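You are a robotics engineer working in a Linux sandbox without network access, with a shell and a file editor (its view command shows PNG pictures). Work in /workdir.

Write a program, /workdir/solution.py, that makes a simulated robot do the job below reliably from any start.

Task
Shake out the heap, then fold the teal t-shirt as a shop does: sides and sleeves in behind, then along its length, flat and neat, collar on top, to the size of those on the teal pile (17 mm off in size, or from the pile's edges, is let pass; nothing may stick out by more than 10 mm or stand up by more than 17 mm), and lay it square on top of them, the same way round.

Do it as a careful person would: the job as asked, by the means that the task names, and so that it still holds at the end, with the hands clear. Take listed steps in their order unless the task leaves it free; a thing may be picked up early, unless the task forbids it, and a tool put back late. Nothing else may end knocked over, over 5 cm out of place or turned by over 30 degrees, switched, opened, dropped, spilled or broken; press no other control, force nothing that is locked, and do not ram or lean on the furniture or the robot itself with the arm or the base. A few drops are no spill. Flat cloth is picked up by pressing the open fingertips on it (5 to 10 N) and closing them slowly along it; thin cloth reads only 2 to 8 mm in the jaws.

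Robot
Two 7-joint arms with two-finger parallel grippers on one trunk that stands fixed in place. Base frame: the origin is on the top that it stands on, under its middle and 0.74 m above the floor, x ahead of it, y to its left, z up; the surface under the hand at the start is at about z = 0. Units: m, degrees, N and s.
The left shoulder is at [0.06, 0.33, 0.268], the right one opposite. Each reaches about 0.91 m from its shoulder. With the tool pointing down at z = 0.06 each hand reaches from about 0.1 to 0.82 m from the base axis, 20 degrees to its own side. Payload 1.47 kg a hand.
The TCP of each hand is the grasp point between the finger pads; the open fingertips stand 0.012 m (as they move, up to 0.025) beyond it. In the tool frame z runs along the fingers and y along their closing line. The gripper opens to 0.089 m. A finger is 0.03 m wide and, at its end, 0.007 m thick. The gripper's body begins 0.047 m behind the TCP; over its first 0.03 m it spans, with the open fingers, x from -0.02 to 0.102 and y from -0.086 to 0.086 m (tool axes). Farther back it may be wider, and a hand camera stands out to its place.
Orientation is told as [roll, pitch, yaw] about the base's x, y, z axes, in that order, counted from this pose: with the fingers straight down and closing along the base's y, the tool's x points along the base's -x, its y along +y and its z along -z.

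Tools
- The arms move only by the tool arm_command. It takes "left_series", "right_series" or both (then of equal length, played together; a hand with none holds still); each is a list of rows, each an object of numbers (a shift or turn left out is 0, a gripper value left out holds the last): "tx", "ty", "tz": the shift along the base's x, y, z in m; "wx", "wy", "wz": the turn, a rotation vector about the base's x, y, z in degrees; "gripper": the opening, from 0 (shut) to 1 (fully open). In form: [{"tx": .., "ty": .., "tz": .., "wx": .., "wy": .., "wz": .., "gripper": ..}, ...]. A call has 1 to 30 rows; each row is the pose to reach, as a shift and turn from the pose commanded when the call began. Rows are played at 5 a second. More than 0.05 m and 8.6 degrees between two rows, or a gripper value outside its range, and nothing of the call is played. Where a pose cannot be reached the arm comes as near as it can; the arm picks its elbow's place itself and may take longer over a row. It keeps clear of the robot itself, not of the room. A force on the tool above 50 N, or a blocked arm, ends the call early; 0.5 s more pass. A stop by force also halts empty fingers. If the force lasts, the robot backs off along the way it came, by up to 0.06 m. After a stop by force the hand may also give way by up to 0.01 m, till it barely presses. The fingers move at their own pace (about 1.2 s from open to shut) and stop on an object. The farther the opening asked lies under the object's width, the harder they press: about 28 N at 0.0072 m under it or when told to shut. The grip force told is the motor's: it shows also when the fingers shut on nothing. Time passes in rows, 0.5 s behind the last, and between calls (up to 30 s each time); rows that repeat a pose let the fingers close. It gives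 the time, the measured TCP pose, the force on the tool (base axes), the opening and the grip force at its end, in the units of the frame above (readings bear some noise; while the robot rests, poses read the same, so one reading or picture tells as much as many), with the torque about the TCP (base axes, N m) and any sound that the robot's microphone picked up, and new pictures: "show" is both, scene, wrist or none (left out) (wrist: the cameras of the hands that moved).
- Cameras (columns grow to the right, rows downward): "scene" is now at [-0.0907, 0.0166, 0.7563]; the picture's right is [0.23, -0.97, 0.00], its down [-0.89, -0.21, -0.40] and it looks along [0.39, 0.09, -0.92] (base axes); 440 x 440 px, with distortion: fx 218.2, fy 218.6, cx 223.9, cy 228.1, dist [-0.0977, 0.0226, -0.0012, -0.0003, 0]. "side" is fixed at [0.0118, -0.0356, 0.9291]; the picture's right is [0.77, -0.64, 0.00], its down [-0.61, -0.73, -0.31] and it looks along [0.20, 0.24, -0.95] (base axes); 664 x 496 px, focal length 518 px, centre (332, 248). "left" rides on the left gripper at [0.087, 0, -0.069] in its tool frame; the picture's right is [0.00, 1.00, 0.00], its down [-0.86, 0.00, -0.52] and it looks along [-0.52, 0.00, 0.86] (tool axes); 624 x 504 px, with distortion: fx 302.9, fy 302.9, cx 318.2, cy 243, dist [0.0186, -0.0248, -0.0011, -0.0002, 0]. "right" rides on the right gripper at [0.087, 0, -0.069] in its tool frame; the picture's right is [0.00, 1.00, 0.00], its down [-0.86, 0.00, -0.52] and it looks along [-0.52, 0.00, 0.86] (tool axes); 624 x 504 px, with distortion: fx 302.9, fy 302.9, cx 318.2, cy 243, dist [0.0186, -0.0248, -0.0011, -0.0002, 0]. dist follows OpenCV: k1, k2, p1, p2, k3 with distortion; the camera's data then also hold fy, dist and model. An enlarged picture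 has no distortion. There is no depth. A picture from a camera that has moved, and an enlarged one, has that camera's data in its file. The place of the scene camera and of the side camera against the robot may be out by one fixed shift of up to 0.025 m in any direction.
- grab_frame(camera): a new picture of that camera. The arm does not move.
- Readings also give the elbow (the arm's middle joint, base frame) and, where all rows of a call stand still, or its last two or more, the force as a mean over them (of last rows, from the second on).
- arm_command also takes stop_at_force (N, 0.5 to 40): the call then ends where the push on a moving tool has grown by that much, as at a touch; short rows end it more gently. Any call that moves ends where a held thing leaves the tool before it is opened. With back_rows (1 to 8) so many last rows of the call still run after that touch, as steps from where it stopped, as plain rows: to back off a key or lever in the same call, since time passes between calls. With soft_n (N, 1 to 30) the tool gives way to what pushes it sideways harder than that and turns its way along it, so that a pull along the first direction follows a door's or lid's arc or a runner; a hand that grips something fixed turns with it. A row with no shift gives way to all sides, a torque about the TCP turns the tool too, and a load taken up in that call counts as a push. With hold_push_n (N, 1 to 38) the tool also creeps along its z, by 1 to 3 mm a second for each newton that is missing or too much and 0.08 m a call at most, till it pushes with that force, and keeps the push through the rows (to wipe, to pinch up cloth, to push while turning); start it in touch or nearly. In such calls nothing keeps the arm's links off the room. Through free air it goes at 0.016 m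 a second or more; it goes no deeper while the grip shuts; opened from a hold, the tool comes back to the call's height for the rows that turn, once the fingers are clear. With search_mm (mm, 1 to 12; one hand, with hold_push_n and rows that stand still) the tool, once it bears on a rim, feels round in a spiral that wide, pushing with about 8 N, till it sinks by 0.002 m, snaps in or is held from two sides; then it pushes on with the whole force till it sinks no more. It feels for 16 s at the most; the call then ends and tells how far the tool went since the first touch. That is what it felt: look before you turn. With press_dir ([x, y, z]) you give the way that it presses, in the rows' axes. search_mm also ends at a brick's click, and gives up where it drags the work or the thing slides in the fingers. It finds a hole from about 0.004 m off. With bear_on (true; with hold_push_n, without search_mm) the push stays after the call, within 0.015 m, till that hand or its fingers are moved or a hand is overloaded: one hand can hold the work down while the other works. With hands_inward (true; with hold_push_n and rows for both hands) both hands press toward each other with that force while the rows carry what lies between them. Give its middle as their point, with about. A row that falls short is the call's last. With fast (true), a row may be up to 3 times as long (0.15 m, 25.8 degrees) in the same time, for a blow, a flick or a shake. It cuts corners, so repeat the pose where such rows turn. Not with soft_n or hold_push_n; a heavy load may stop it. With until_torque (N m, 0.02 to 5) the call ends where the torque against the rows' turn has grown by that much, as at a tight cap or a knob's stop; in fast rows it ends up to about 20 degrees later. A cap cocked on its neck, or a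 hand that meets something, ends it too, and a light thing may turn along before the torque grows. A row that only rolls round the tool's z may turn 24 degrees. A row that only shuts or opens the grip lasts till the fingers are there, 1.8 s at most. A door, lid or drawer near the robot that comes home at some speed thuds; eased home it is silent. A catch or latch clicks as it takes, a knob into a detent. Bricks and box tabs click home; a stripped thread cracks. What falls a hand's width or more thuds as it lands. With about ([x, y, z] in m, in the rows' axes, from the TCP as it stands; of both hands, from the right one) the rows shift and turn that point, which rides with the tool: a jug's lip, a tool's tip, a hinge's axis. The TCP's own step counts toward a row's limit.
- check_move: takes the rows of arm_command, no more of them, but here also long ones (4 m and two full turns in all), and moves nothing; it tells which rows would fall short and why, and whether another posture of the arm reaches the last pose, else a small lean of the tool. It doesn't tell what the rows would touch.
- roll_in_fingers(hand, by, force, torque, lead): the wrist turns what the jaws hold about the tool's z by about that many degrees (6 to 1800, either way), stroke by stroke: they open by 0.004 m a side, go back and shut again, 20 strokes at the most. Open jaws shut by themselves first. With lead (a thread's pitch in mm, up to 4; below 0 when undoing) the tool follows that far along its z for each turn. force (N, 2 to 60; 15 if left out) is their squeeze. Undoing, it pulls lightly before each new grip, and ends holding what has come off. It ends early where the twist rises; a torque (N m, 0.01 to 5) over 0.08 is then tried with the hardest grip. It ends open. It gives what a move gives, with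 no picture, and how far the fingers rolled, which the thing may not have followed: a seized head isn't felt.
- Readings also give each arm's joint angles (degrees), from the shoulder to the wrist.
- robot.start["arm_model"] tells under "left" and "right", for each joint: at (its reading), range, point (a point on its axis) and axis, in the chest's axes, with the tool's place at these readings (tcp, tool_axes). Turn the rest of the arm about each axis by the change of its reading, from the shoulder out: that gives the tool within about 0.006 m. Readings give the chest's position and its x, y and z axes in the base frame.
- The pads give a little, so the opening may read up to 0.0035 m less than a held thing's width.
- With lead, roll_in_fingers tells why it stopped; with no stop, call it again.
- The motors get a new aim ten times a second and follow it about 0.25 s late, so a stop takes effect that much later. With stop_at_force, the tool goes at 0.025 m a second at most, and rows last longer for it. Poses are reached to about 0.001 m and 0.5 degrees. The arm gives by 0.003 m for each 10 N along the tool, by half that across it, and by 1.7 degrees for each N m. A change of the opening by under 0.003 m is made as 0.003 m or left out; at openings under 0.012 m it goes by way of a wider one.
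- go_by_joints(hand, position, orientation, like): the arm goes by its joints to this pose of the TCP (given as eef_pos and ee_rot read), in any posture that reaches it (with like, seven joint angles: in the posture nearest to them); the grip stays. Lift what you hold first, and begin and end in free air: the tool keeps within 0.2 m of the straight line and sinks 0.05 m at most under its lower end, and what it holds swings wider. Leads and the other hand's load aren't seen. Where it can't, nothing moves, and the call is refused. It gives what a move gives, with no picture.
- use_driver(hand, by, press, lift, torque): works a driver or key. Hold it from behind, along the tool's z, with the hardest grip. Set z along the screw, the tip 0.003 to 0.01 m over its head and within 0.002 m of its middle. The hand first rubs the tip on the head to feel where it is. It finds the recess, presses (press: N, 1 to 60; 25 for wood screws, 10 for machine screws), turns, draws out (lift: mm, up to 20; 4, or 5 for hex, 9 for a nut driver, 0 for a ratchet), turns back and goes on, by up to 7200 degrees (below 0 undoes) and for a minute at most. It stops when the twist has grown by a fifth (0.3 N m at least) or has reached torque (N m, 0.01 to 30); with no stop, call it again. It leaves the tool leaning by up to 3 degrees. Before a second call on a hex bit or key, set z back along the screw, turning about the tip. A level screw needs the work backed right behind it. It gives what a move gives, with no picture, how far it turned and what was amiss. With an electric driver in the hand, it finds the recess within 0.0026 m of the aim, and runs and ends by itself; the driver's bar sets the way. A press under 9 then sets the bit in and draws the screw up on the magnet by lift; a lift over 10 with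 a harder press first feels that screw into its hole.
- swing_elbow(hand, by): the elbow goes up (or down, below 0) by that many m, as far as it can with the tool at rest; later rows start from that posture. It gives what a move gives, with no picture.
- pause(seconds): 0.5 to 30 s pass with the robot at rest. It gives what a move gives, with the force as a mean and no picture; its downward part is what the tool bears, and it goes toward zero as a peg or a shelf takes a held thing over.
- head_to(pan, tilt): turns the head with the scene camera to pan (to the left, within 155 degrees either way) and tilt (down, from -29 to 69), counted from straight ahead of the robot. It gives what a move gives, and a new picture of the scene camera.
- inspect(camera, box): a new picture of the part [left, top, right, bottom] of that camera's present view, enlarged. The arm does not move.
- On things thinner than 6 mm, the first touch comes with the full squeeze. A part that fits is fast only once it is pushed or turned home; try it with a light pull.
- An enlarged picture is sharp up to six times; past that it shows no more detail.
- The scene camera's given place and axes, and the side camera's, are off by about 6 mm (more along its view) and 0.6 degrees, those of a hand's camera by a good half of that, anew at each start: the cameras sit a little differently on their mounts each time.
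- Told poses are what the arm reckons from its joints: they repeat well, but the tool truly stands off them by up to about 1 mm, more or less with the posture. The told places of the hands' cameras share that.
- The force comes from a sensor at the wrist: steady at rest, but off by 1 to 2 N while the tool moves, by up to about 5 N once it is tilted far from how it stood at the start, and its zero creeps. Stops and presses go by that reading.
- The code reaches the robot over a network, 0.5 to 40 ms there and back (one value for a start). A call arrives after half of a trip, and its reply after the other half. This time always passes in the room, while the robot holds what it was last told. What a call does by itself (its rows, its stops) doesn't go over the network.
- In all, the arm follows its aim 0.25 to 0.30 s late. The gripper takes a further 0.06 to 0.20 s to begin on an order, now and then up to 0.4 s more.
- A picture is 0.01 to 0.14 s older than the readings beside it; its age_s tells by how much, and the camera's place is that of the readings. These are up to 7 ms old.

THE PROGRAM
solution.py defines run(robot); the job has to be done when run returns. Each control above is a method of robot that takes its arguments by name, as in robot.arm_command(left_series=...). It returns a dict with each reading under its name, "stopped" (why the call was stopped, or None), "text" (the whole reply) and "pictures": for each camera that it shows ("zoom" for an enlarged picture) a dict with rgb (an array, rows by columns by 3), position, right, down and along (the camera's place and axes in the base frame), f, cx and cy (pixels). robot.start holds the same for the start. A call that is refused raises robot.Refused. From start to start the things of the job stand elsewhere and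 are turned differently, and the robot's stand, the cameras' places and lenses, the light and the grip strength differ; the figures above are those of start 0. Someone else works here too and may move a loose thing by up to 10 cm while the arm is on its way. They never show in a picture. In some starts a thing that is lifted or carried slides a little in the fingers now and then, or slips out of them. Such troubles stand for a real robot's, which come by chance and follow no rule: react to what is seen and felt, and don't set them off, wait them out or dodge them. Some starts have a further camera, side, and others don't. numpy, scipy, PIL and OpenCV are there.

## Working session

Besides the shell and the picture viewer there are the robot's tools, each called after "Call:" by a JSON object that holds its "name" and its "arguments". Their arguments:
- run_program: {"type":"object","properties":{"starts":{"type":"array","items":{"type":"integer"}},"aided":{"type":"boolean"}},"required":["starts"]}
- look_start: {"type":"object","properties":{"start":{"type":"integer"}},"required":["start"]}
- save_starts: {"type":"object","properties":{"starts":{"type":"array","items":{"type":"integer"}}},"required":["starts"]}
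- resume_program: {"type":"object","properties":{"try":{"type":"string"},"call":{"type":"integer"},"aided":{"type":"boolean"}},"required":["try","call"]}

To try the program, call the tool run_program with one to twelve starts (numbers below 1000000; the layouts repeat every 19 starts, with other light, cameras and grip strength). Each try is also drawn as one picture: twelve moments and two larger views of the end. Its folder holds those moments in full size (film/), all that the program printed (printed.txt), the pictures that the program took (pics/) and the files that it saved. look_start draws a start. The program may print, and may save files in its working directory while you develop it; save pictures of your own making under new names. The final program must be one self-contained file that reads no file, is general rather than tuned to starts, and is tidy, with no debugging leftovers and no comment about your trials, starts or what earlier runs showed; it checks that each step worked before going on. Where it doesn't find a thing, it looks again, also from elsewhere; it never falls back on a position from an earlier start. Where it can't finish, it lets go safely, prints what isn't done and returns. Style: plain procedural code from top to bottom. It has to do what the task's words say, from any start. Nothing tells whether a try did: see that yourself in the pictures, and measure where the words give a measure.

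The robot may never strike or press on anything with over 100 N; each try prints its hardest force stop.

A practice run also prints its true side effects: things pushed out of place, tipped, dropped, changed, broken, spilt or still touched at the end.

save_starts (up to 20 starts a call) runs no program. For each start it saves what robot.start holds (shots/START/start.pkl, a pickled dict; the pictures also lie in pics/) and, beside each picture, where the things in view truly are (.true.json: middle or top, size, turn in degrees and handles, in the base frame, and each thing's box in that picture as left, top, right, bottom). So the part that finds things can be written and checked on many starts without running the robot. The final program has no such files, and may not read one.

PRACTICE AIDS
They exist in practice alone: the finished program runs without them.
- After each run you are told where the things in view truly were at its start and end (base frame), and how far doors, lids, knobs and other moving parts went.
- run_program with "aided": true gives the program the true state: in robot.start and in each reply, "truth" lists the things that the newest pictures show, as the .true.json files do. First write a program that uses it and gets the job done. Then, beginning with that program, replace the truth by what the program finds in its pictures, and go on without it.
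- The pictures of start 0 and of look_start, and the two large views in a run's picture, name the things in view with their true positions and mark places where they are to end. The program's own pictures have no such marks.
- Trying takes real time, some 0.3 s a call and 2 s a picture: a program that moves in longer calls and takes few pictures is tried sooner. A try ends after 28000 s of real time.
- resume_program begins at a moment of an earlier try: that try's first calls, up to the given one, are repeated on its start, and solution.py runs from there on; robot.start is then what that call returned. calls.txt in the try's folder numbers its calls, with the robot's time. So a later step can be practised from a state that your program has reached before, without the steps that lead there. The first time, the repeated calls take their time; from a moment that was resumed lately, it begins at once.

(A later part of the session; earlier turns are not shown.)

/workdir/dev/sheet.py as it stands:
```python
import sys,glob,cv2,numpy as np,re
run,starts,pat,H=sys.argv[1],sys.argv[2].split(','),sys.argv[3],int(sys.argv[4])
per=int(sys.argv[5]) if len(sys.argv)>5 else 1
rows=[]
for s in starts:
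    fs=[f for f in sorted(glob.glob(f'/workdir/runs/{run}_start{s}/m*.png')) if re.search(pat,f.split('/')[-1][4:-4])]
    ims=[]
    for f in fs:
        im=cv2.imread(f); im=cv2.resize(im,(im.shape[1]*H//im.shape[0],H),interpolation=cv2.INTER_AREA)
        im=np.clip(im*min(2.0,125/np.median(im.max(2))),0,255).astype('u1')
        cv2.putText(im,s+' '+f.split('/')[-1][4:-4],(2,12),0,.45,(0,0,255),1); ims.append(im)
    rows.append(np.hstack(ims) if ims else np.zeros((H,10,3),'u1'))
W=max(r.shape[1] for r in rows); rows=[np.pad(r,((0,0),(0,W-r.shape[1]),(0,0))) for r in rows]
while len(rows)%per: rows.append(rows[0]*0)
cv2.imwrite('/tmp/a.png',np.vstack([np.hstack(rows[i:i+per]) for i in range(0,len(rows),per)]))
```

```bash
cd /workdir && python3 dev/sheet.py 032 0,9,12,2,8 'rpiled' 200 1 && python3 -c "
import cv2; print(cv2.imread('/tmp/a.png').shape)"; cat runs/032_start9/log.txt | cut -c1-220
```

```text
(1000, 2400, 3)
   edge 0 0.74 0.28 0.015
   edge 90 0.52 0.02 0.002
   edge -179 0.07 -0.01 0.03
   edge -89 0.46 0.28 0.017
shirt [array([0.19, 0.07])] [np.False_]
      elbow left 13.9 [0.091 0.116 0.147] [0.153 0.146 0.129]
      elbow left 15.3 [0.007 0.027 0.05 ] [0.114 0.111 0.097]
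    truth {'centre': [0.169, 0.057, 0.032], 'corners': [[0.052, 0.009, 0.008], [0.125, -0.041, 0.002], [0.269, 0.128, 0.004], [0.22, 0.158, 0.004]], 'top_z': 0.111, 'lies_open': 0.2, 'neck': [0.147, -0.027, 0.005]}
    truth pile [0.147, 0.539, 0.031] -71.0
clutter 52 [0.25 0.75] [0.31 0.82]
pile {'centre': [0.148, 0.541], 'up': [0.944, 0.331], 'length': 0.23, 'width': 0.19, 'top': 0.04} 19.3
    truth {'centre': [0.169, 0.057, 0.032], 'corners': [[0.052, 0.009, 0.008], [0.125, -0.041, 0.002], [0.269, 0.128, 0.004], [0.22, 0.158, 0.004]], 'top_z': 0.111, 'lies_open': 0.2, 'neck': [0.147, -0.027, 0.005]}
    truth pile [0.147, 0.539, 0.031] -71.0
      elbow left 17.9 [0.088 0.104 0.119] [0.114 0.08  0.047]
      elbow left 19.3 [0.011 0.015 0.022] [0.128 0.096 0.067]
    truth {'centre': [0.169, 0.057, 0.032], 'corners': [[0.052, 0.009, 0.008], [0.125, -0.041, 0.002], [0.269, 0.128, 0.004], [0.22, 0.158, 0.004]], 'top_z': 0.111, 'lies_open': 0.2, 'neck': [0.147, -0.027, 0.005]}
    truth pile [0.147, 0.539, 0.031] -71.0
relief pile median 0.042 p95 0.048 p99.5 0.073
gauged {'centre': [0.147, 0.541], 'up': [0.944, 0.33], 'length': 0.229, 'width': 0.189, 'top': 0.042} 19.3
work place [0.39 0.  ] -180 -0.096
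== spread 20.4
      elbow left 25.0 [0.11  0.131 0.15 ] [0.028 0.027 0.031]
      elbow left 27.1 [0.003 0.023 0.042] [0.099 0.107 0.118]
      elbow left 28.8 [0.098 0.12  0.139] [0.134 0.136 0.144]
      elbow left 30.1 [0.007 0.013 0.033] [0.134 0.136 0.144]
    truth {'centre': [0.169, 0.057, 0.032], 'corners': [[0.052, 0.009, 0.008], [0.125, -0.041, 0.002], [0.269, 0.128, 0.004], [0.22, 0.158, 0.004]], 'top_z': 0.111, 'lies_open': 0.2, 'neck': [0.147, -0.027, 0.005]}
both ends: room -0.234 {'left': [0.07, 0.01, 0.0, 27.4, -35.51, -18.41], 'right': [0.25, 0.12, 0.0, 33.41, 0.0, 0.0]}
draw left [0.497 0.26 ] 0.025 3
      elbow left 33.2 [0.111 0.12  0.129] [0.158 0.158 0.153]
      elbow left 34.6 [0.001 0.009 0.017] [0.158 0.16  0.162]
   press {'l': (7.2, 0.002)}
   press {'l': (5.0, 0.0029)}
pinched t 47.2 | l [0.255, 0.115, 0.029] F5.6 gap 0.0032 q[5, -9, 46, 164, 18, 23, 68]
    truth {'centre': [0.375, 0.186, 0.028], 'corners': [[0.242, 0.169, 0.01], [0.293, 0.058, 0.009], [0.509, 0.265, 0.054], [0.484, 0.275, 0.028]], 'top_z': 0.089, 'lies_open': 0.27, 'neck': [0.383, 0.109, 0.004]}
    truth pile [0.147, 0.539, 0.031] -71.0
   press {'r': (3.8, 0.002)}
pinched t 59.3 | r [0.308, 0.076, 0.028] F2.8 gap 0.0036 q[40, 21, 17, 127, -11, 32, 22]
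stretch 0.252 2.4
lettering 0.53
laid t 75.1 | l [0.28, 0.248, 0.031] F-0.1 gap 0.0028 q[-10, -11, 32, 164, 9, 39, 91] | r [0.278, -0.251, 0.032] F0.3 gap 0.0032 q[21, -10, -1, 164, 0, 39, -69]
== lay_by_hem 76.5
    truth {'centre': [0.346, -0.028, 0.006], 'corners': [[0.245, 0.197, 0.002], [0.262, -0.276, 0.01], [0.539, -0.171, 0.002], [0.526, 0.135, 0.002]], 'top_z': 0.028, 'lies_open': 0.69, 'neck': [0.364, -0.035, 0.006]}
    truth {'centre': [0.346, -0.028, 0.006], 'corners': [[0.245, 0.197, 0.002], [0.262, -0.276, 0.01], [0.539, -0.171, 0.002], [0.526, 0.135, 0.002]], 'top_z': 0.028, 'lies_open': 0.69, 'neck': [0.364, -0.035, 0.006]}
hem 0.302 [[0.532, 0.129], [0.546, -0.173]] area 0.1004
hem room 0.025 {'left': [0.518, 0.108, 0.002, -87.346, 0.0, 0.0], 'right': [0.531, -0.154, 0.002, 92.654, 0.0, 0.0]}
   press {'l': (3.0, 0.002), 'r': (2.2, 0.002)}
   press {'l': (4.4, 0.0006), 'r': (6.7, 0.0002)}
pinched t 94.0 | l [0.519, 0.108, 0.027] F4.3 gap 0.0043 q[22, 25, 3, 119, -1, 35, -60] | r [0.532, -0.153, 0.027] F5.9 gap 0.0041 q[13, 24, 6, 121, -5, 34, -68]
laid t 103.2 | l [0.59, 0.139, 0.031] F-0.1 gap 0.0043 q[17, 33, 3, 106, -2, 41, -68] | r [0.59, -0.139, 0.031] F2.2 gap 0.0032 q[13, 33, 7, 105, -5, 41, -66]
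== fold_sides 106.4
    truth {'centre': [0.383, 0.006, 0.006], 'corners': [[0.242, 0.165, 0.012], [0.23, -0.154, 0.016], [0.602, -0.153, 0.002], [0.606, 0.163, 0.012]], 'top_z': 0.04, 'lies_open': 0.9, 'neck': [0.186, -0.002, 0.003]}
open -179 [0.609 0.009] width 0.32 lengths [0.415 0.407] 0.435 sleeves [ 0.203 -0.209] area 0.1385
neck 0.004
side [0.085 0.093] [0.077 0.073 0.072 0.069 0.068 0.106 0.092] other [0.162 0.162 0.202]
turn over: room 0.025 {'left': ([0.289, -0.194, 0.001, 1.404, 0.0, 0.0], [0.284, 0.01, 0.026, 1.404, 0.0, 0.0]), 'right': ([0.589, -0.147, 0.001, 1.404, 0.0, 0.0], [0.586, -0.012, 0.016, 1.404, 0.0, 0.0])}
   press {'l': (6.6, 0.001), 'r': (3.1, 0.001)}
   press {'l': (6.5, 0.0008), 'r': (5.7, -0.0011)}
pinched t 117.2 | l [0.29, -0.196, 0.029] F6.2 gap 0.0024 q[47, 37, 21, 102, -18, 43, 79] | r [0.59, -0.145, 0.027] F6.1 gap 0.0024 q[13, 33, 6, 106, -5, 40, 21]
over t 120.3 | l [0.285, -0.006, 0.042] F-0.1 gap 0.002 q[32, 9, 23, 142, -7, 29, 62] | r [0.586, -0.027, 0.033] F1.1 gap 0.0024 q[23, 40, 7, 93, -6, 46, 32]
    truth {'centre': [0.385, 0.025, 0.007], 'corners': [[0.245, 0.164, 0.014], [0.196, -0.09, 0.005], [0.607, -0.087, 0.011], [0.61, 0.156, 0.002]], 'top_z': 0.036, 'lies_open': 0.72, 'neck': [0.188, -0.004, 0.003]}
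    truth {'centre': [0.385, 0.025, 0.007], 'corners': [[0.245, 0.164, 0.014], [0.196, -0.09, 0.005], [0.607, -0.087, 0.011], [0.61, 0.156, 0.002]], 'top_z': 0.036, 'lies_open': 0.72, 'neck': [0.188, -0.004, 0.003]}
side [0.085 0.093] [0.014 0.013 0.011 0.011 0.007 0.006 0.003] other [0.152 0.156 0.192]
side [0.071 0.088] [0.08  0.077 0.076 0.075 0.101 0.104 0.076] other [0.098 0.1   0.099]
turn over: room 0.025 {'right': ([0.295, 0.196, 0.001, 1.404, 0.0, 0.0], [0.301, -0.019, 0.026, 1.404, 0.0, 0.0]), 'left': ([0.597, 0.154, 0.001, 1.404, 0.0, 0.0], [0.601, 0.012, 0.016, 1.404, 0.0, 0.0])}
   press {'r': (5.7, 0.001), 'l': (3.9, 0.001)}
   press {'r': (5.1, 0.0003), 'l': (6.2, -0.0007)}
   press {'r': (7.1, -0.0008), 'l': (6.1, -0.0011)}
pinched t 138.9 | r [0.298, 0.196, 0.028] F6.6 gap 0.0024 q[47, 37, 20, 101, -18, 43, 76] | l [0.599, 0.152, 0.027] F5.5 gap 0.0024 q[27, 34, -10, 104, 9, 41, 13]
over t 142.7 | r [0.3, -0.003, 0.043] F0.3 gap 0.0024 q[31, 9, 21, 142, -7, 29, 57] | l [0.601, 0.027, 0.034] F1.6 gap 0.0024 q[35, 42, -8, 89, 7, 48, 26]
    truth {'centre': [0.388, -0.003, 0.008], 'corners': [[0.199, 0.076, 0.005], [0.197, -0.089, 0.006], [0.611, -0.078, 0.011], [0.613, 0.09, 0.011]], 'top_z': 0.058, 'lies_open': 0.51, 'neck': [0.191, -0.002, 0.003]}
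side [0.071 0.088] [ 0.01   0.009  0.007  0.001 -0.005 -0.007 -0.008] other [0.09  0.098 0.097]
== fold_length 147.6
strip widths [0.17  0.178 0.18  0.178 0.178 0.174] middles [-0.001 -0.001  0.001  0.001 -0.    -0.001] length 0.444
turn over: room 0.004 {'right': ([0.617, -0.064, 0.001, -87.884, -5.996, -0.221], [0.208, -0.079, 0.016, -87.884, 0.0, 0.0]), 'left': ([0.616, 0.075, 0.001, 92.116, -5.996, -0.221], [0.198, 0.059, 0.016, 92.116, 0.0, 0.0
   press {'r': (2.2, 0.001), 'l': (2.6, 0.001)}
   press {'r': (5.4, -0.0016), 'l': (6.4, -0.0014)}
pinched t 157.5 | r [0.617, -0.063, 0.028] F7.7 gap 0.0032 q[25, 46, -1, 82, 4, 57, 110] | l [0.615, 0.073, 0.028] F7.7 gap 0.0032 q[31, 45, -9, 84, 11, 56, 109]
over t 162.5 | r [0.234, -0.078, 0.04] F1.1 gap 0.0032 q[41, -7, 15, 162, 4, 25, 139] | l [0.223, 0.06, 0.041] F0.8 gap 0.0032 q[55, -5, 3, 160, 1, 25, 149]
      elbow right 166.6 [0.005 0.015 0.025] [ 0.012  0.005 -0.   ]
      elbow right 167.4 [0.005 0.015 0.026] [ 0.012  0.005 -0.   ]
      tight 167.4 [array([0.095, 0.095]), array([ 0.012, -0.   ])]
      elbow right 168.4 [0.024 0.035 0.044] [ 0.001 -0.002 -0.004]
      elbow right 169.3 [0.004 0.014 0.023] [0.019 0.017 0.015]
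      elbow right 170.3 [0.022 0.033 0.044] [0.016 0.011 0.007]
      elbow right 171.3 [0.003 0.013 0.023] [0.035 0.031 0.028]
    truth {'centre': [0.312, -0.006, 0.014], 'corners': [[0.209, 0.075, 0.004], [0.212, -0.089, 0.002], [0.411, -0.084, 0.01], [0.406, 0.088, 0.008]], 'top_z': 0.044, 'lies_open': 0.27, 'neck': [0.203, -0.005, 0.003]}
    truth {'centre': [0.312, -0.006, 0.014], 'corners': [[0.209, 0.075, 0.004], [0.212, -0.089, 0.002], [0.411, -0.084, 0.01], [0.406, 0.088, 0.008]], 'top_z': 0.044, 'lies_open': 0.27, 'neck': [0.203, -0.005, 0.003]}
relief packet median 0.034 p95 0.048 p99.5 0.051
== fetch_pile 174.8
    truth {'centre': [0.312, -0.006, 0.014], 'corners': [[0.209, 0.075, 0.004], [0.212, -0.089, 0.002], [0.411, -0.084, 0.01], [0.406, 0.088, 0.008]], 'top_z': 0.044, 'lies_open': 0.27, 'neck': [0.203, -0.005, 0.003]}
packet 0.22 0.183 fill 0.92 -178.4
      elbow left 179.4 [0.11  0.127 0.139] [0.124 0.125 0.126]
      elbow left 181.1 [0.    0.013 0.023] [0.124 0.125 0.126]
      elbow left 183.6 [0.097 0.117 0.134] [0.188 0.183 0.181]
      elbow left 185.9 [0.    0.018 0.034] [0.118 0.119 0.124]
    truth {'centre': [0.312, -0.006, 0.014], 'corners': [[0.209, 0.075, 0.004], [0.212, -0.089, 0.002], [0.411, -0.084, 0.01], [0.406, 0.088, 0.008]], 'top_z': 0.044, 'lies_open': 0.27, 'neck': [0.203, -0.005, 0.003]}
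    truth pile [0.147, 0.539, 0.031] -71.0
pile {'centre': [0.148, 0.544], 'up': [0.942, 0.335], 'length': 0.234, 'width': 0.192, 'top': 0.042} 19.6
push left 0.017 [0.468 0.344] -40 [0.021, 0.588, -0.009, 154.577, 9.032, -4.293] 187.0
    truth {'centre': [0.312, -0.006, 0.014], 'corners': [[0.209, 0.075, 0.004], [0.212, -0.089, 0.002], [0.411, -0.084, 0.01], [0.406, 0.088, 0.008]], 'top_z': 0.044, 'lies_open': 0.27, 'neck': [0.203, -0.005, 0.003]}
    truth pile [0.468, 0.352, 0.031] -101.0
pile {'centre': [0.469, 0.355], 'up': [0.984, -0.179], 'length': 0.226, 'width': 0.185, 'top': 0.042} -10.3
push left 0.016 [0.469 0.335] -10 [0.521, 0.467, -0.009, 79.711, -1.786, -9.839] 218.0
    truth {'centre': [0.312, -0.006, 0.014], 'corners': [[0.209, 0.075, 0.004], [0.212, -0.089, 0.002], [0.411, -0.084, 0.01], [0.406, 0.088, 0.008]], 'top_z': 0.044, 'lies_open': 0.27, 'neck': [0.203, -0.005, 0.003]}
    truth pile [0.464, 0.332, 0.031] -110.0
pile {'centre': [0.465, 0.336], 'up': [0.942, -0.337], 'length': 0.227, 'width': 0.185, 'top': 0.042} -19.7
    truth {'centre': [0.312, -0.006, 0.014], 'corners': [[0.209, 0.075, 0.004], [0.212, -0.089, 0.002], [0.411, -0.084, 0.01], [0.406, 0.088, 0.008]], 'top_z': 0.044, 'lies_open': 0.27, 'neck': [0.203, -0.005, 0.003]}
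    truth pile [0.464, 0.332, 0.031] -110.0
    truth {'centre': [0.312, -0.006, 0.014], 'corners': [[0.209, 0.075, 0.004], [0.212, -0.089, 0.002], [0.411, -0.084, 0.01], [0.406, 0.088, 0.008]], 'top_z': 0.044, 'lies_open': 0.27, 'neck': [0.203, -0.005, 0.003]}
    truth pile [0.464, 0.332, 0.031] -110.0
relief pile median 0.045 p95 0.049 p99.5 0.051
gauged {'centre': [0.465, 0.335], 'up': [0.942, -0.336], 'length': 0.226, 'width': 0.184, 'top': 0.043} -19.7
== carry 234.2
carry 0.025 {'left': ([0.402, 0.064, 0.001, 91.616, 0.423, -14.994], [0.379, 0.437, 0.066, 70.34, 18.496, -22.537]), 'right': ([0.405, -0.064, 0.001, 91.616, -0.846, 29.988], [0.334, 0.311, 0.066, 70.34, 33.636, 19.84])}
      elbow right 234.2 [0.04  0.039 0.039] [0.024 0.021 0.019]
      elbow right 236.5 [0.001 0.001 0.002] [0.048 0.06  0.056]
   press {'l': (9.0, 0.001), 'r': (11.1, 0.001)}
   press {'l': (6.9, 0.0024), 'r': (7.0, 0.0035)}
pinched t 243.6 | l [0.404, 0.054, 0.034] F10.2 gap 0.0064 q[-11, 17, 44, 143, 1, 15, 121] | r [0.407, -0.062, 0.036] F9.7 gap 0.006 q[31, 12, 0, 141, 70, 27, -123]
      elbow right 250.7 [0.067 0.082 0.088] [0.034 0.011 0.001]
      elbow right 251.8 [0.045 0.059 0.063] [0.039 0.032 0.021]
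      elbow right 252.8 [0.063 0.068] [0.021 0.01 ]
      elbow right 254.9 [0.    0.002] [0.039 0.038]
down t 255.7 | l [0.388, 0.425, 0.09] F0.4 gap 0.0056 q[-48, -11, 20, 156, 53, 41, -1] | r [0.349, 0.307, 0.091] F1.0 gap 0.0056 q[69, 39, 0, 94, -59, 26, 48]
== neaten 259.3
      elbow right 263.0 [0.026 0.037 0.048] [0.028 0.02  0.016]
      elbow right 264.1 [0.001 0.005 0.013] [0.054 0.051 0.048]
    truth {'centre': [0.453, 0.339, 0.059], 'corners': [[0.339, 0.287, 0.067], [0.534, 0.222, 0.048], [0.592, 0.385, 0.045], [0.395, 0.449, 0.064]], 'top_z': 0.086, 'lies_open': 0.28, 'neck': [0.565, 0.3, 0.043]}
    truth pile [0.464, 0.332, 0.031] -110.0
    truth {'centre': [0.453, 0.339, 0.059], 'corners': [[0.339, 0.287, 0.067], [0.534, 0.222, 0.048], [0.592, 0.385, 0.045], [0.395, 0.449, 0.064]], 'top_z': 0.086, 'lies_open': 0.28, 'neck': [0.565, 0.3, 0.043]}
    truth pile [0.464, 0.332, 0.031] -110.0
relief piled median 0.035 p95 0.046 p99.5 0.048
   laid width 0.184 union [0.121 0.119 0.098 0.092]
laid: off [-0.003  0.001] 0.5 overhang 0.007 bumps 9 266.3
   press {'l': (3.1, 0.0575)}
   press {'l': (5.6, 0.0548)}
    truth {'centre': [0.453, 0.338, 0.056], 'corners': [[0.337, 0.288, 0.065], [0.537, 0.219, 0.047], [0.593, 0.387, 0.046], [0.394, 0.45, 0.064]], 'top_z': 0.078, 'lies_open': 0.29, 'neck': [0.572, 0.3, 0.043]}
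    truth pile [0.464, 0.332, 0.031] -110.0
      elbow left 288.2 [0.101 0.113 0.123] [0.119 0.119 0.119]
      elbow left 289.7 [0.    0.014 0.025] [0.174 0.169 0.164]
    truth {'centre': [0.453, 0.338, 0.056], 'corners': [[0.337, 0.288, 0.065], [0.537, 0.219, 0.047], [0.593, 0.387, 0.046], [0.394, 0.45, 0.064]], 'top_z': 0.078, 'lies_open': 0.29, 'neck': [0.572, 0.3, 0.043]}
    truth pile [0.464, 0.332, 0.031] -110.0
relief piled median 0.030 p95 0.039 p99.5 0.042
   laid width 0.183 union [0.125 0.121 0.097 0.093]
laid: off [-0.005 -0.   ] -0.5 overhang 0.012 bumps 7 290.8
   press {'l': (2.3, 0.0575)}
   press {'l': (4.9, 0.0544)}
   press {'l': (6.9, 0.0527)}
    truth {'centre': [0.453, 0.338, 0.055], 'corners': [[0.335, 0.287, 0.062], [0.536, 0.218, 0.048], [0.593, 0.386, 0.047], [0.392, 0.45, 0.061]], 'top_z': 0.077, 'lies_open': 0.29, 'neck': [0.571, 0.299, 0.043]}
    truth pile [0.464, 0.332, 0.031] -110.0
    truth {'centre': [0.453, 0.338, 0.055], 'corners': [[0.335, 0.287, 0.062], [0.536, 0.218, 0.048], [0.593, 0.386, 0.047], [0.392, 0.45, 0.061]], 'top_z': 0.077, 'lies_open': 0.29, 'neck': [0.571, 0.299, 0.043]}
    truth pile [0.464, 0.332, 0.031] -110.0
relief piled median 0.030 p95 0.039 p99.5 0.041
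   laid width 0.182 union [0.125 0.122 0.097 0.093]
laid: off [-0.006 -0.001] -0.5 overhang 0.012 bumps 6 311.5
   press {'l': (2.3, 0.0575)}
   press {'l': (4.4, 0.0544)}
   press {'l': (6.3, 0.0524)}
    truth {'centre': [0.453, 0.338, 0.055], 'corners': [[0.336, 0.287, 0.063], [0.536, 0.218, 0.048], [0.593, 0.386, 0.046], [0.392, 0.45, 0.061]], 'top_z': 0.076, 'lies_open': 0.29, 'neck': [0.571, 0.299, 0.043]}
    truth pile [0.464, 0.332, 0.031] -110.0
    truth {'centre': [0.453, 0.338, 0.055], 'corners': [[0.336, 0.287, 0.063], [0.536, 0.218, 0.048], [0.593, 0.386, 0.046], [0.392, 0.45, 0.061]], 'top_z': 0.076, 'lies_open': 0.29, 'neck': [0.571, 0.299, 0.043]}
    truth pile [0.464, 0.332, 0.031] -110.0
relief piled median 0.028 p95 0.036 p99.5 0.039
   laid width 0.183 union [0.125 0.121 0.097 0.094]
laid: off [-0.005 -0.001] -0.5 overhang 0.012 bumps 4 330.6
   press {'l': (1.5, 0.0575)}
   press {'l': (4.4, 0.0539)}
   press {'l': (6.2, 0.0519)}
    truth {'centre': [0.453, 0.338, 0.055], 'corners': [[0.336, 0.286, 0.063], [0.537, 0.217, 0.047], [0.593, 0.386, 0.047], [0.392, 0.45, 0.062]], 'top_z': 0.076, 'lies_open': 0.29, 'neck': [0.571, 0.299, 0.043]}
    truth pile [0.464, 0.332, 0.031] -110.0
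    truth {'centre': [0.453, 0.338, 0.055], 'corners': [[0.336, 0.286, 0.063], [0.537, 0.217, 0.047], [0.593, 0.386, 0.047], [0.392, 0.45, 0.062]], 'top_z': 0.076, 'lies_open': 0.29, 'neck': [0.571, 0.299, 0.043]}
    truth pile [0.464, 0.332, 0.031] -110.0
relief piled median 0.030 p95 0.038 p99.5 0.039
   laid width 0.183 union [0.125 0.121 0.097 0.094]
laid: off [-0.005 -0.001] -0.5 overhang 0.012 bumps 5 344.9
== put_back 344.9
astray 0.384 [ 0.317 -0.209] -39
push left 0.028 [0.148 0.544] 40 [0.534, 0.226, -0.009, -64.66, -4.28, 9.038] 344.9
      elbow left 372.2 [0.11  0.146 0.181] [0.133 0.125 0.126]
      elbow left 373.7 [0.006 0.018 0.045] [0.116 0.101 0.095]
    truth {'centre': [0.119, 0.559, 0.055], 'corners': [[0.001, 0.611, 0.059], [0.059, 0.446, 0.063], [0.259, 0.515, 0.049], [0.201, 0.682, 0.039]], 'top_z': 0.076, 'lies_open': 0.29, 'neck': [0.239, 0.601, 0.043]}
    truth pile [0.147, 0.547, 0.031] -74.0
clutter 67 [0.22 0.72] [0.31 0.82]
pile {'centre': [0.134, 0.572], 'up': [0.944, 0.331], 'length': 0.246, 'width': 0.2, 'top': 0.067} 19.3
astray 0.031 [-0.015  0.028] 0
push left 0.03 [0.148 0.544] 0 [0.077, 0.687, -0.009, 109.335, 3.311, -9.436] 375.8
    truth {'centre': [0.12, 0.558, 0.055], 'corners': [[0.002, 0.61, 0.059], [0.06, 0.445, 0.063], [0.26, 0.514, 0.049], [0.201, 0.681, 0.039]], 'top_z': 0.076, 'lies_open': 0.29, 'neck': [0.239, 0.6, 0.043]}
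    truth pile [0.148, 0.547, 0.031] -73.0
pile {'centre': [0.135, 0.57], 'up': [0.95, 0.311], 'length': 0.247, 'width': 0.192, 'top': 0.067} 18.1
astray 0.029 [-0.013  0.026] -1
push left 0.029 [0.148 0.544] 0 [0.082, 0.683, -0.009, 108.112, 3.109, -9.505] 391.8
    truth {'centre': [0.121, 0.556, 0.055], 'corners': [[0.003, 0.608, 0.058], [0.061, 0.442, 0.063], [0.262, 0.513, 0.049], [0.202, 0.678, 0.038]], 'top_z': 0.076, 'lies_open': 0.29, 'neck': [0.24, 0.598, 0.043]}
    truth pile [0.149, 0.545, 0.031] -73.0
pile {'centre': [0.136, 0.568], 'up': [0.949, 0.314], 'length': 0.247, 'width': 0.192, 'top': 0.067} 18.3
astray 0.027 [-0.012  0.024] -1
end t 405.6 | l [0.377, 0.513, 0.225] F-0.5 gap 0.0888 q[-47, -24, 15, 141, 7, 57, -6] | r [0.425, -0.349, 0.225] F0.1 gap 0.0888 q[3, -23, -5, 141, -2, 57, 2]
```

View /tmp/a.png

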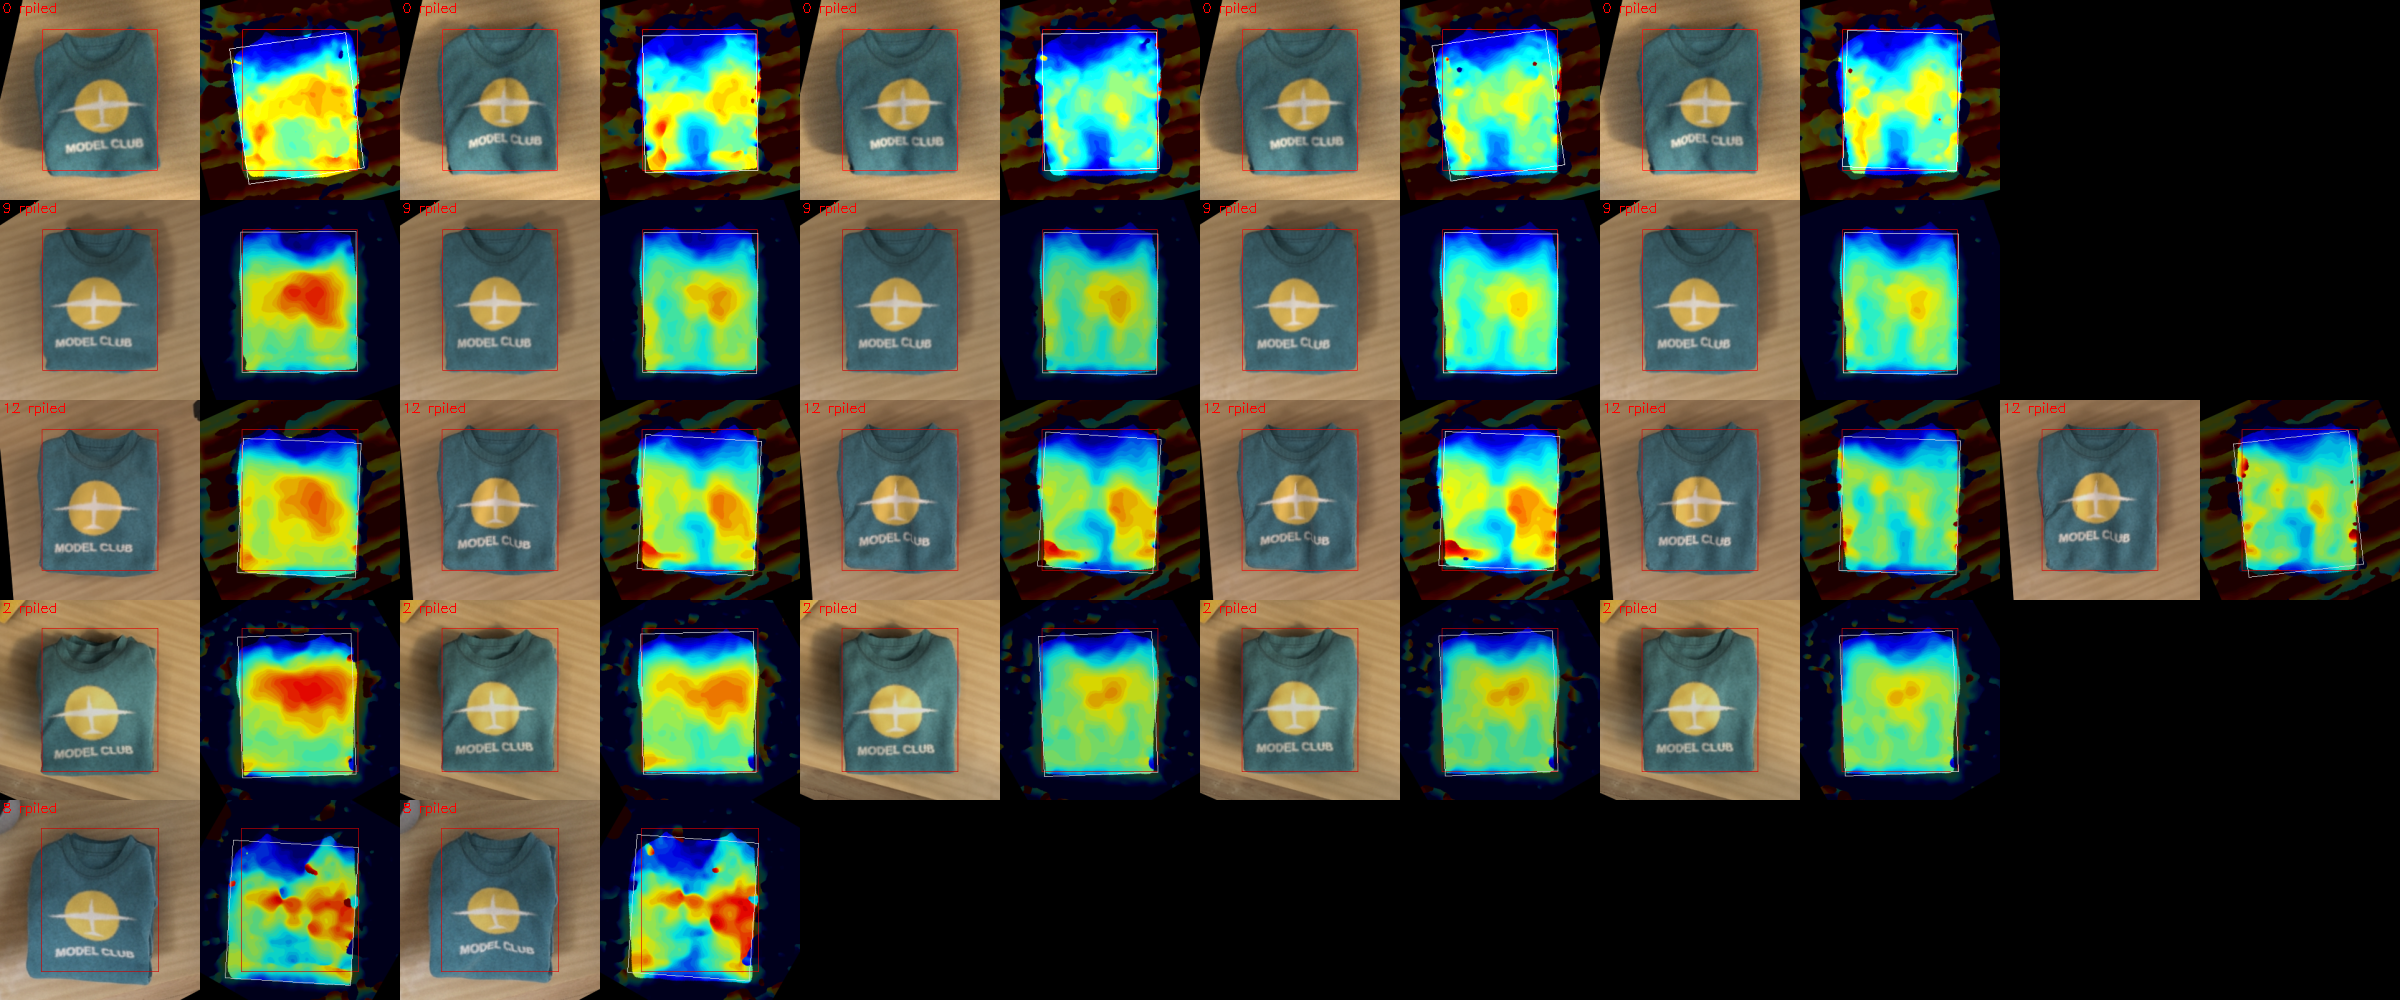

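```bash
cd /workdir && for r in 031 032; do for d in runs/${r}_start*; do echo "--- $d"; grep -E "^(open|neck|side|strip|packet|relief packet|gauged|laid:|turn over|!!)" $d/log.txt | cut -c1-150 | sed 's/turn over: room \([-0-9.]*\).*/   room \1/' | head -16; done; done
```

```text
--- runs/031_start19
open -179 [ 0.608 -0.004] width 0.319 lengths [0.411 0.397] 0.423 sleeves [0.19  0.197] area 0.1338
side 0.092 [0.063 0.065 0.067 0.068 0.079 0.094 0.089] 0.098
   room 0.025
side 0.092 [-0.009  0.     0.005  0.004  0.001 -0.004 -0.009] 0.006
side 0.092 [0.058 0.058 0.058 0.057 0.093 0.087 0.063] 0.103
   room 0.025
side 0.092 [0.005 0.008 0.007 0.004 0.003 0.002 0.009] 0.009
strip widths [0.182 0.195 0.192 0.186 0.182] length 0.429
   room 0.017
relief packet median 0.024 p95 0.032 p99.5 0.034
relief packet median 0.021 p95 0.027 p99.5 0.029
packet 0.227 0.202 fill 0.872 174.5
!! Halt an arm was stopped
--- runs/031_start20
open -10 [0.294 0.314] width 0.321 lengths [0.407 0.412] 0.431 sleeves [0.201 0.178] area 0.135
side 0.092 [0.069 0.068 0.068 0.068 0.096 0.097 0.071] 0.109
   room -0.002
   room 0.025
side 0.092 [0.041 0.037 0.023 0.006 0.006 0.012 0.014] 0.047
   room 0.025
side 0.092 [0.015 0.017 0.018 0.009 0.008 0.013 0.015] 0.019
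side 0.08 [0.072 0.074 0.077 0.079 0.091 0.097 0.076] 0.099
   room 0.025
side 0.08 [ 0.     0.001 -0.002 -0.006 -0.01  -0.012 -0.016] 0.003
strip widths [0.184 0.187 0.177 0.179 0.183] length 0.43
   room 0.025
relief packet median 0.034 p95 0.047 p99.5 0.048
relief packet median 0.030 p95 0.056 p99.5 0.069
packet 0.234 0.196 fill 0.899 -9.5
!! Halt an arm was stopped
--- runs/031_start21
!! Halt an arm was stopped
--- runs/031_start24
open -178 [ 0.605 -0.004] width 0.322 lengths [0.409 0.4  ] 0.428 sleeves [0.205 0.216] area 0.1379
side 0.092 [0.071 0.068 0.068 0.068 0.073 0.112 0.098] 0.113
   room 0.024
side 0.092 [-0.01  -0.007 -0.005 -0.005 -0.005 -0.006 -0.007] -0.004
side 0.098 [0.057 0.057 0.057 0.058 0.104 0.095 0.064] 0.117
   room 0.024
side 0.098 [-0.01  -0.008 -0.009 -0.014 -0.016 -0.014 -0.013] -0.007
strip widths [0.174 0.178 0.177 0.18  0.185] length 0.436
   room 0.011
relief packet median 0.029 p95 0.036 p99.5 0.039
relief packet median 0.025 p95 0.034 p99.5 0.054
packet 0.226 0.195 fill 0.89 -176.0
!! Spoilt the pile is nowhere to be seen
--- runs/031_start35
open -180 [0.605 0.006] width 0.316 lengths [0.405 0.402] 0.426 sleeves [0.194 0.194] area 0.1335
side 0.092 [0.068 0.066 0.066 0.064 0.088 0.102 0.083] 0.102
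   room 0.025
side 0.092 [-0.007 -0.001  0.003  0.007  0.009  0.011  0.009] 0.011
side 0.084 [0.07  0.072 0.072 0.07  0.108 0.091 0.071] 0.108
   room 0.025
side 0.084 [-0.022 -0.02  -0.02  -0.026 -0.028 -0.026 -0.026] -0.02
strip widths [0.16  0.17  0.17  0.171 0.172] length 0.431
   room 0.01
relief packet median 0.030 p95 0.042 p99.5 0.045
relief packet median 0.025 p95 0.034 p99.5 0.036
packet 0.226 0.174 fill 0.929 -179.5
!! Halt an arm was stopped
--- runs/032_start0
gauged {'centre': [0.13, 0.543], 'up': [0.97, -0.243], 'length': 0.227, 'width': 0.194, 'top': 0.038} -14.1
open -180 [ 0.613 -0.003] width 0.322 lengths [0.414 0.402] 0.43 sleeves [ 0.205 -0.217] area 0.1387
neck 0.011
side [0.087 0.095] [0.074 0.072 0.069 0.068 0.079 0.104 0.09 ] other [0.162 0.165 0.202]
   room 0.025
side [0.087 0.095] [-0.003 -0.001 -0.002 -0.001 -0.002 -0.002  0.001] other [0.15  0.154 0.186]
side [0.09  0.097] [0.06  0.06  0.06  0.059 0.099 0.089 0.059] other [0.084 0.09  0.092]
   room 0.025
side [0.09  0.097] [0.017 0.017 0.011 0.004 0.    0.002 0.002] other [0.077 0.083 0.085]
strip widths [0.184 0.186 0.182 0.182 0.184 0.188] middles [-0.    -0.     0.002  0.    -0.    -0.   ] length 0.435
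   room 0.008
relief packet median 0.033 p95 0.039 p99.5 0.042
packet 0.214 0.19 fill 0.937 -178.4
gauged {'centre': [0.421, 0.348], 'up': [0.967, -0.256], 'length': 0.226, 'width': 0.185, 'top': 0.039} -14.8
laid: off [-0.014  0.005] 8.0 overhang 0.015 bumps 9 264.4
laid: off [-0.005 -0.001] 1.0 overhang 0.009 bumps 8 279.7
--- runs/032_start12
gauged {'centre': [0.134, 0.533], 'up': [1.0, 0.015], 'length': 0.226, 'width': 0.192, 'top': 0.033} 0.9
open -180 [ 0.609 -0.001] width 0.321 lengths [0.415 0.406] 0.433 sleeves [ 0.196 -0.208] area 0.138
neck 0.01
side [0.086 0.094] [0.073 0.072 0.071 0.067 0.064 0.097 0.083] other [0.16  0.164 0.2  ]
   room 0.025
side [0.086 0.094] [0.016 0.014 0.011 0.009 0.006 0.003 0.004] other [0.15  0.158 0.192]
side [0.071 0.09 ] [0.079 0.08  0.077 0.076 0.116 0.102 0.082] other [0.102 0.1   0.097]
   room 0.025
side [0.071 0.09 ] [ 0.001 -0.003 -0.002 -0.003 -0.005 -0.006 -0.005] other [0.089 0.095 0.096]
strip widths [0.162 0.17  0.176 0.176 0.18  0.182] middles [-0.008 -0.002  0.001  0.002  0.003  0.005] length 0.429
   room 0.004
relief packet median 0.030 p95 0.041 p99.5 0.043
packet 0.21 0.185 fill 0.915 -179.5
gauged {'centre': [0.395, 0.402], 'up': [0.912, -0.41], 'length': 0.226, 'width': 0.185, 'top': 0.034} -24.2
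laid: off [-0.013  0.001] -2.5 overhang 0.011 bumps 9 250.3
laid: off [-0.008  0.001] -3.5 overhang 0.009 bumps 9 263.7
--- runs/032_start2
gauged {'centre': [0.223, -0.098], 'up': [-0.868, 0.496], 'length': 0.227, 'width': 0.185, 'top': 0.047} 150.2
open -10 [0.231 0.262] width 0.327 lengths [0.418 0.413] 0.435 sleeves [ 0.21  -0.211] area 0.1435
neck 0.004
side [0.082 0.09 ] [0.08  0.078 0.078 0.075 0.107 0.111 0.101] other [0.162 0.165 0.201]
   room 0.025
side [0.082 0.09 ] [0.004 0.008 0.01  0.008 0.008 0.008 0.01 ] other [0.158 0.162 0.201]
side [0.077 0.083] [0.081 0.08  0.081 0.081 0.106 0.119 0.095] other [0.087 0.096 0.098]
   room 0.025
side [0.077 0.083] [ 0.009  0.008  0.005  0.001 -0.002 -0.005 -0.002] other [0.081 0.092 0.095]
strip widths [0.167 0.174 0.173 0.174 0.175 0.181] middles [0.004 0.006 0.005 0.004 0.005 0.002] length 0.442
   room 0.006
relief packet median 0.041 p95 0.047 p99.5 0.048
packet 0.221 0.186 fill 0.912 -7.7
gauged {'centre': [0.223, -0.097], 'up': [-0.869, 0.495], 'length': 0.23, 'width': 0.186, 'top': 0.045} 150.3
laid: off [-0.009  0.005] 2.0 overhang 0.009 bumps 9 207.4
laid: off [-0.005  0.003] 1.0 overhang 0.007 bumps 8 231.5
--- runs/032_start3
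gauged {'centre': [0.09, 0.514], 'up': [0.998, -0.061], 'length': 0.233, 'width': 0.193, 'top': 0.042} -3.5
open 180 [0.592 0.003] width 0.328 lengths [0.413 0.421] 0.438 sleeves [ 0.206 -0.201] area 0.1425
neck -0.014
side [0.086 0.094] [0.077 0.078 0.076 0.076 0.092 0.119 0.096] other [0.162 0.159 0.185]
   room 0.025
side [0.086 0.094] [0.01  0.011 0.009 0.007 0.005 0.004 0.005] other [0.148 0.146 0.175]
side [0.075 0.091] [0.072 0.07  0.067 0.061 0.091 0.084 0.08 ] other [0.097 0.098 0.098]
   room 0.025
side [0.075 0.091] [ 0.016  0.012  0.005 -0.001 -0.008 -0.011 -0.01 ] other [0.081 0.089 0.088]
strip widths [0.172 0.172 0.172 0.168 0.168 0.17 ] middles [ 0.002  0.003  0.003  0.001  0.001 -0.003] length 0.436
   room 0.008
relief packet median 0.039 p95 0.049 p99.5 0.051
relief packet median 0.033 p95 0.041 p99.5 0.042
packet 0.226 0.178 fill 0.936 -179.7
gauged {'centre': [0.363, 0.33], 'up': [0.829, -0.559], 'length': 0.23, 'width': 0.186, 'top': 0.045} -34.0
!! Halt an arm was stopped
--- runs/032_start8
gauged {'centre': [0.255, -0.043], 'up': [-0.497, 0.868], 'length': 0.227, 'width': 0.186, 'top': 0.041} 119.8
open -20 [0.25  0.317] width 0.325 lengths [0.417 0.417] 0.438 sleeves [ 0.207 -0.213] area 0.1415
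neck -0.005
side [0.083 0.091] [0.082 0.08  0.077 0.075 0.078 0.117 0.096] other [0.164 0.159 0.2  ]
   room 0.008
side [0.083 0.091] [-0.017 -0.016 -0.006 -0.002 -0.002 -0.     0.002] other [0.149 0.151 0.19 ]
side [0.098 0.092] [0.051 0.052 0.053 0.057 0.089 0.097 0.076] other [0.066 0.086 0.091]
   room 0.025
side [0.098 0.092] [0.008 0.01  0.008 0.005 0.003 0.005 0.005] other [0.057 0.088 0.092]
strip widths [0.162 0.186 0.188 0.186 0.19  0.189] middles [-0.003  0.008  0.011  0.011  0.01   0.009] length 0.431
   room 0.024
relief packet median 0.033 p95 0.042 p99.5 0.047
packet 0.216 0.197 fill 0.894 -21.2
gauged {'centre': [0.256, -0.043], 'up': [-0.499, 0.867], 'length': 0.231, 'width': 0.187, 'top': 0.038} 119.9
laid: off [-0.02   0.013] -3.5 overhang 0.023 bumps 9 221.9
laid: off [-0.012  0.011] -4.0 overhang 0.021 bumps 9 247.2
--- runs/032_start9
gauged {'centre': [0.147, 0.541], 'up': [0.944, 0.33], 'length': 0.229, 'width': 0.189, 'top': 0.042} 19.3
open -179 [0.609 0.009] width 0.32 lengths [0.415 0.407] 0.435 sleeves [ 0.203 -0.209] area 0.1385
neck 0.004
side [0.085 0.093] [0.077 0.073 0.072 0.069 0.068 0.106 0.092] other [0.162 0.162 0.202]
   room 0.025
side [0.085 0.093] [0.014 0.013 0.011 0.011 0.007 0.006 0.003] other [0.152 0.156 0.192]
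side [0.071 0.088] [0.08  0.077 0.076 0.075 0.101 0.104 0.076] other [0.098 0.1   0.099]
   room 0.025
side [0.071 0.088] [ 0.01   0.009  0.007  0.001 -0.005 -0.007 -0.008] other [0.09  0.098 0.097]
strip widths [0.17  0.178 0.18  0.178 0.178 0.174] middles [-0.001 -0.001  0.001  0.001 -0.    -0.001] length 0.444
   room 0.004
relief packet median 0.034 p95 0.048 p99.5 0.051
packet 0.22 0.183 fill 0.92 -178.4
gauged {'centre': [0.465, 0.335], 'up': [0.942, -0.336], 'length': 0.226, 'width': 0.184, 'top': 0.043} -19.7
laid: off [-0.003  0.001] 0.5 overhang 0.007 bumps 9 266.3
laid: off [-0.005 -0.   ] -0.5 overhang 0.012 bumps 7 290.8
```

```bash
cd /workdir && python3 dev/sheet.py 032 0,3,9,12,2,8 'open|side|^packet' 300 1
```

```text
(no output)
```

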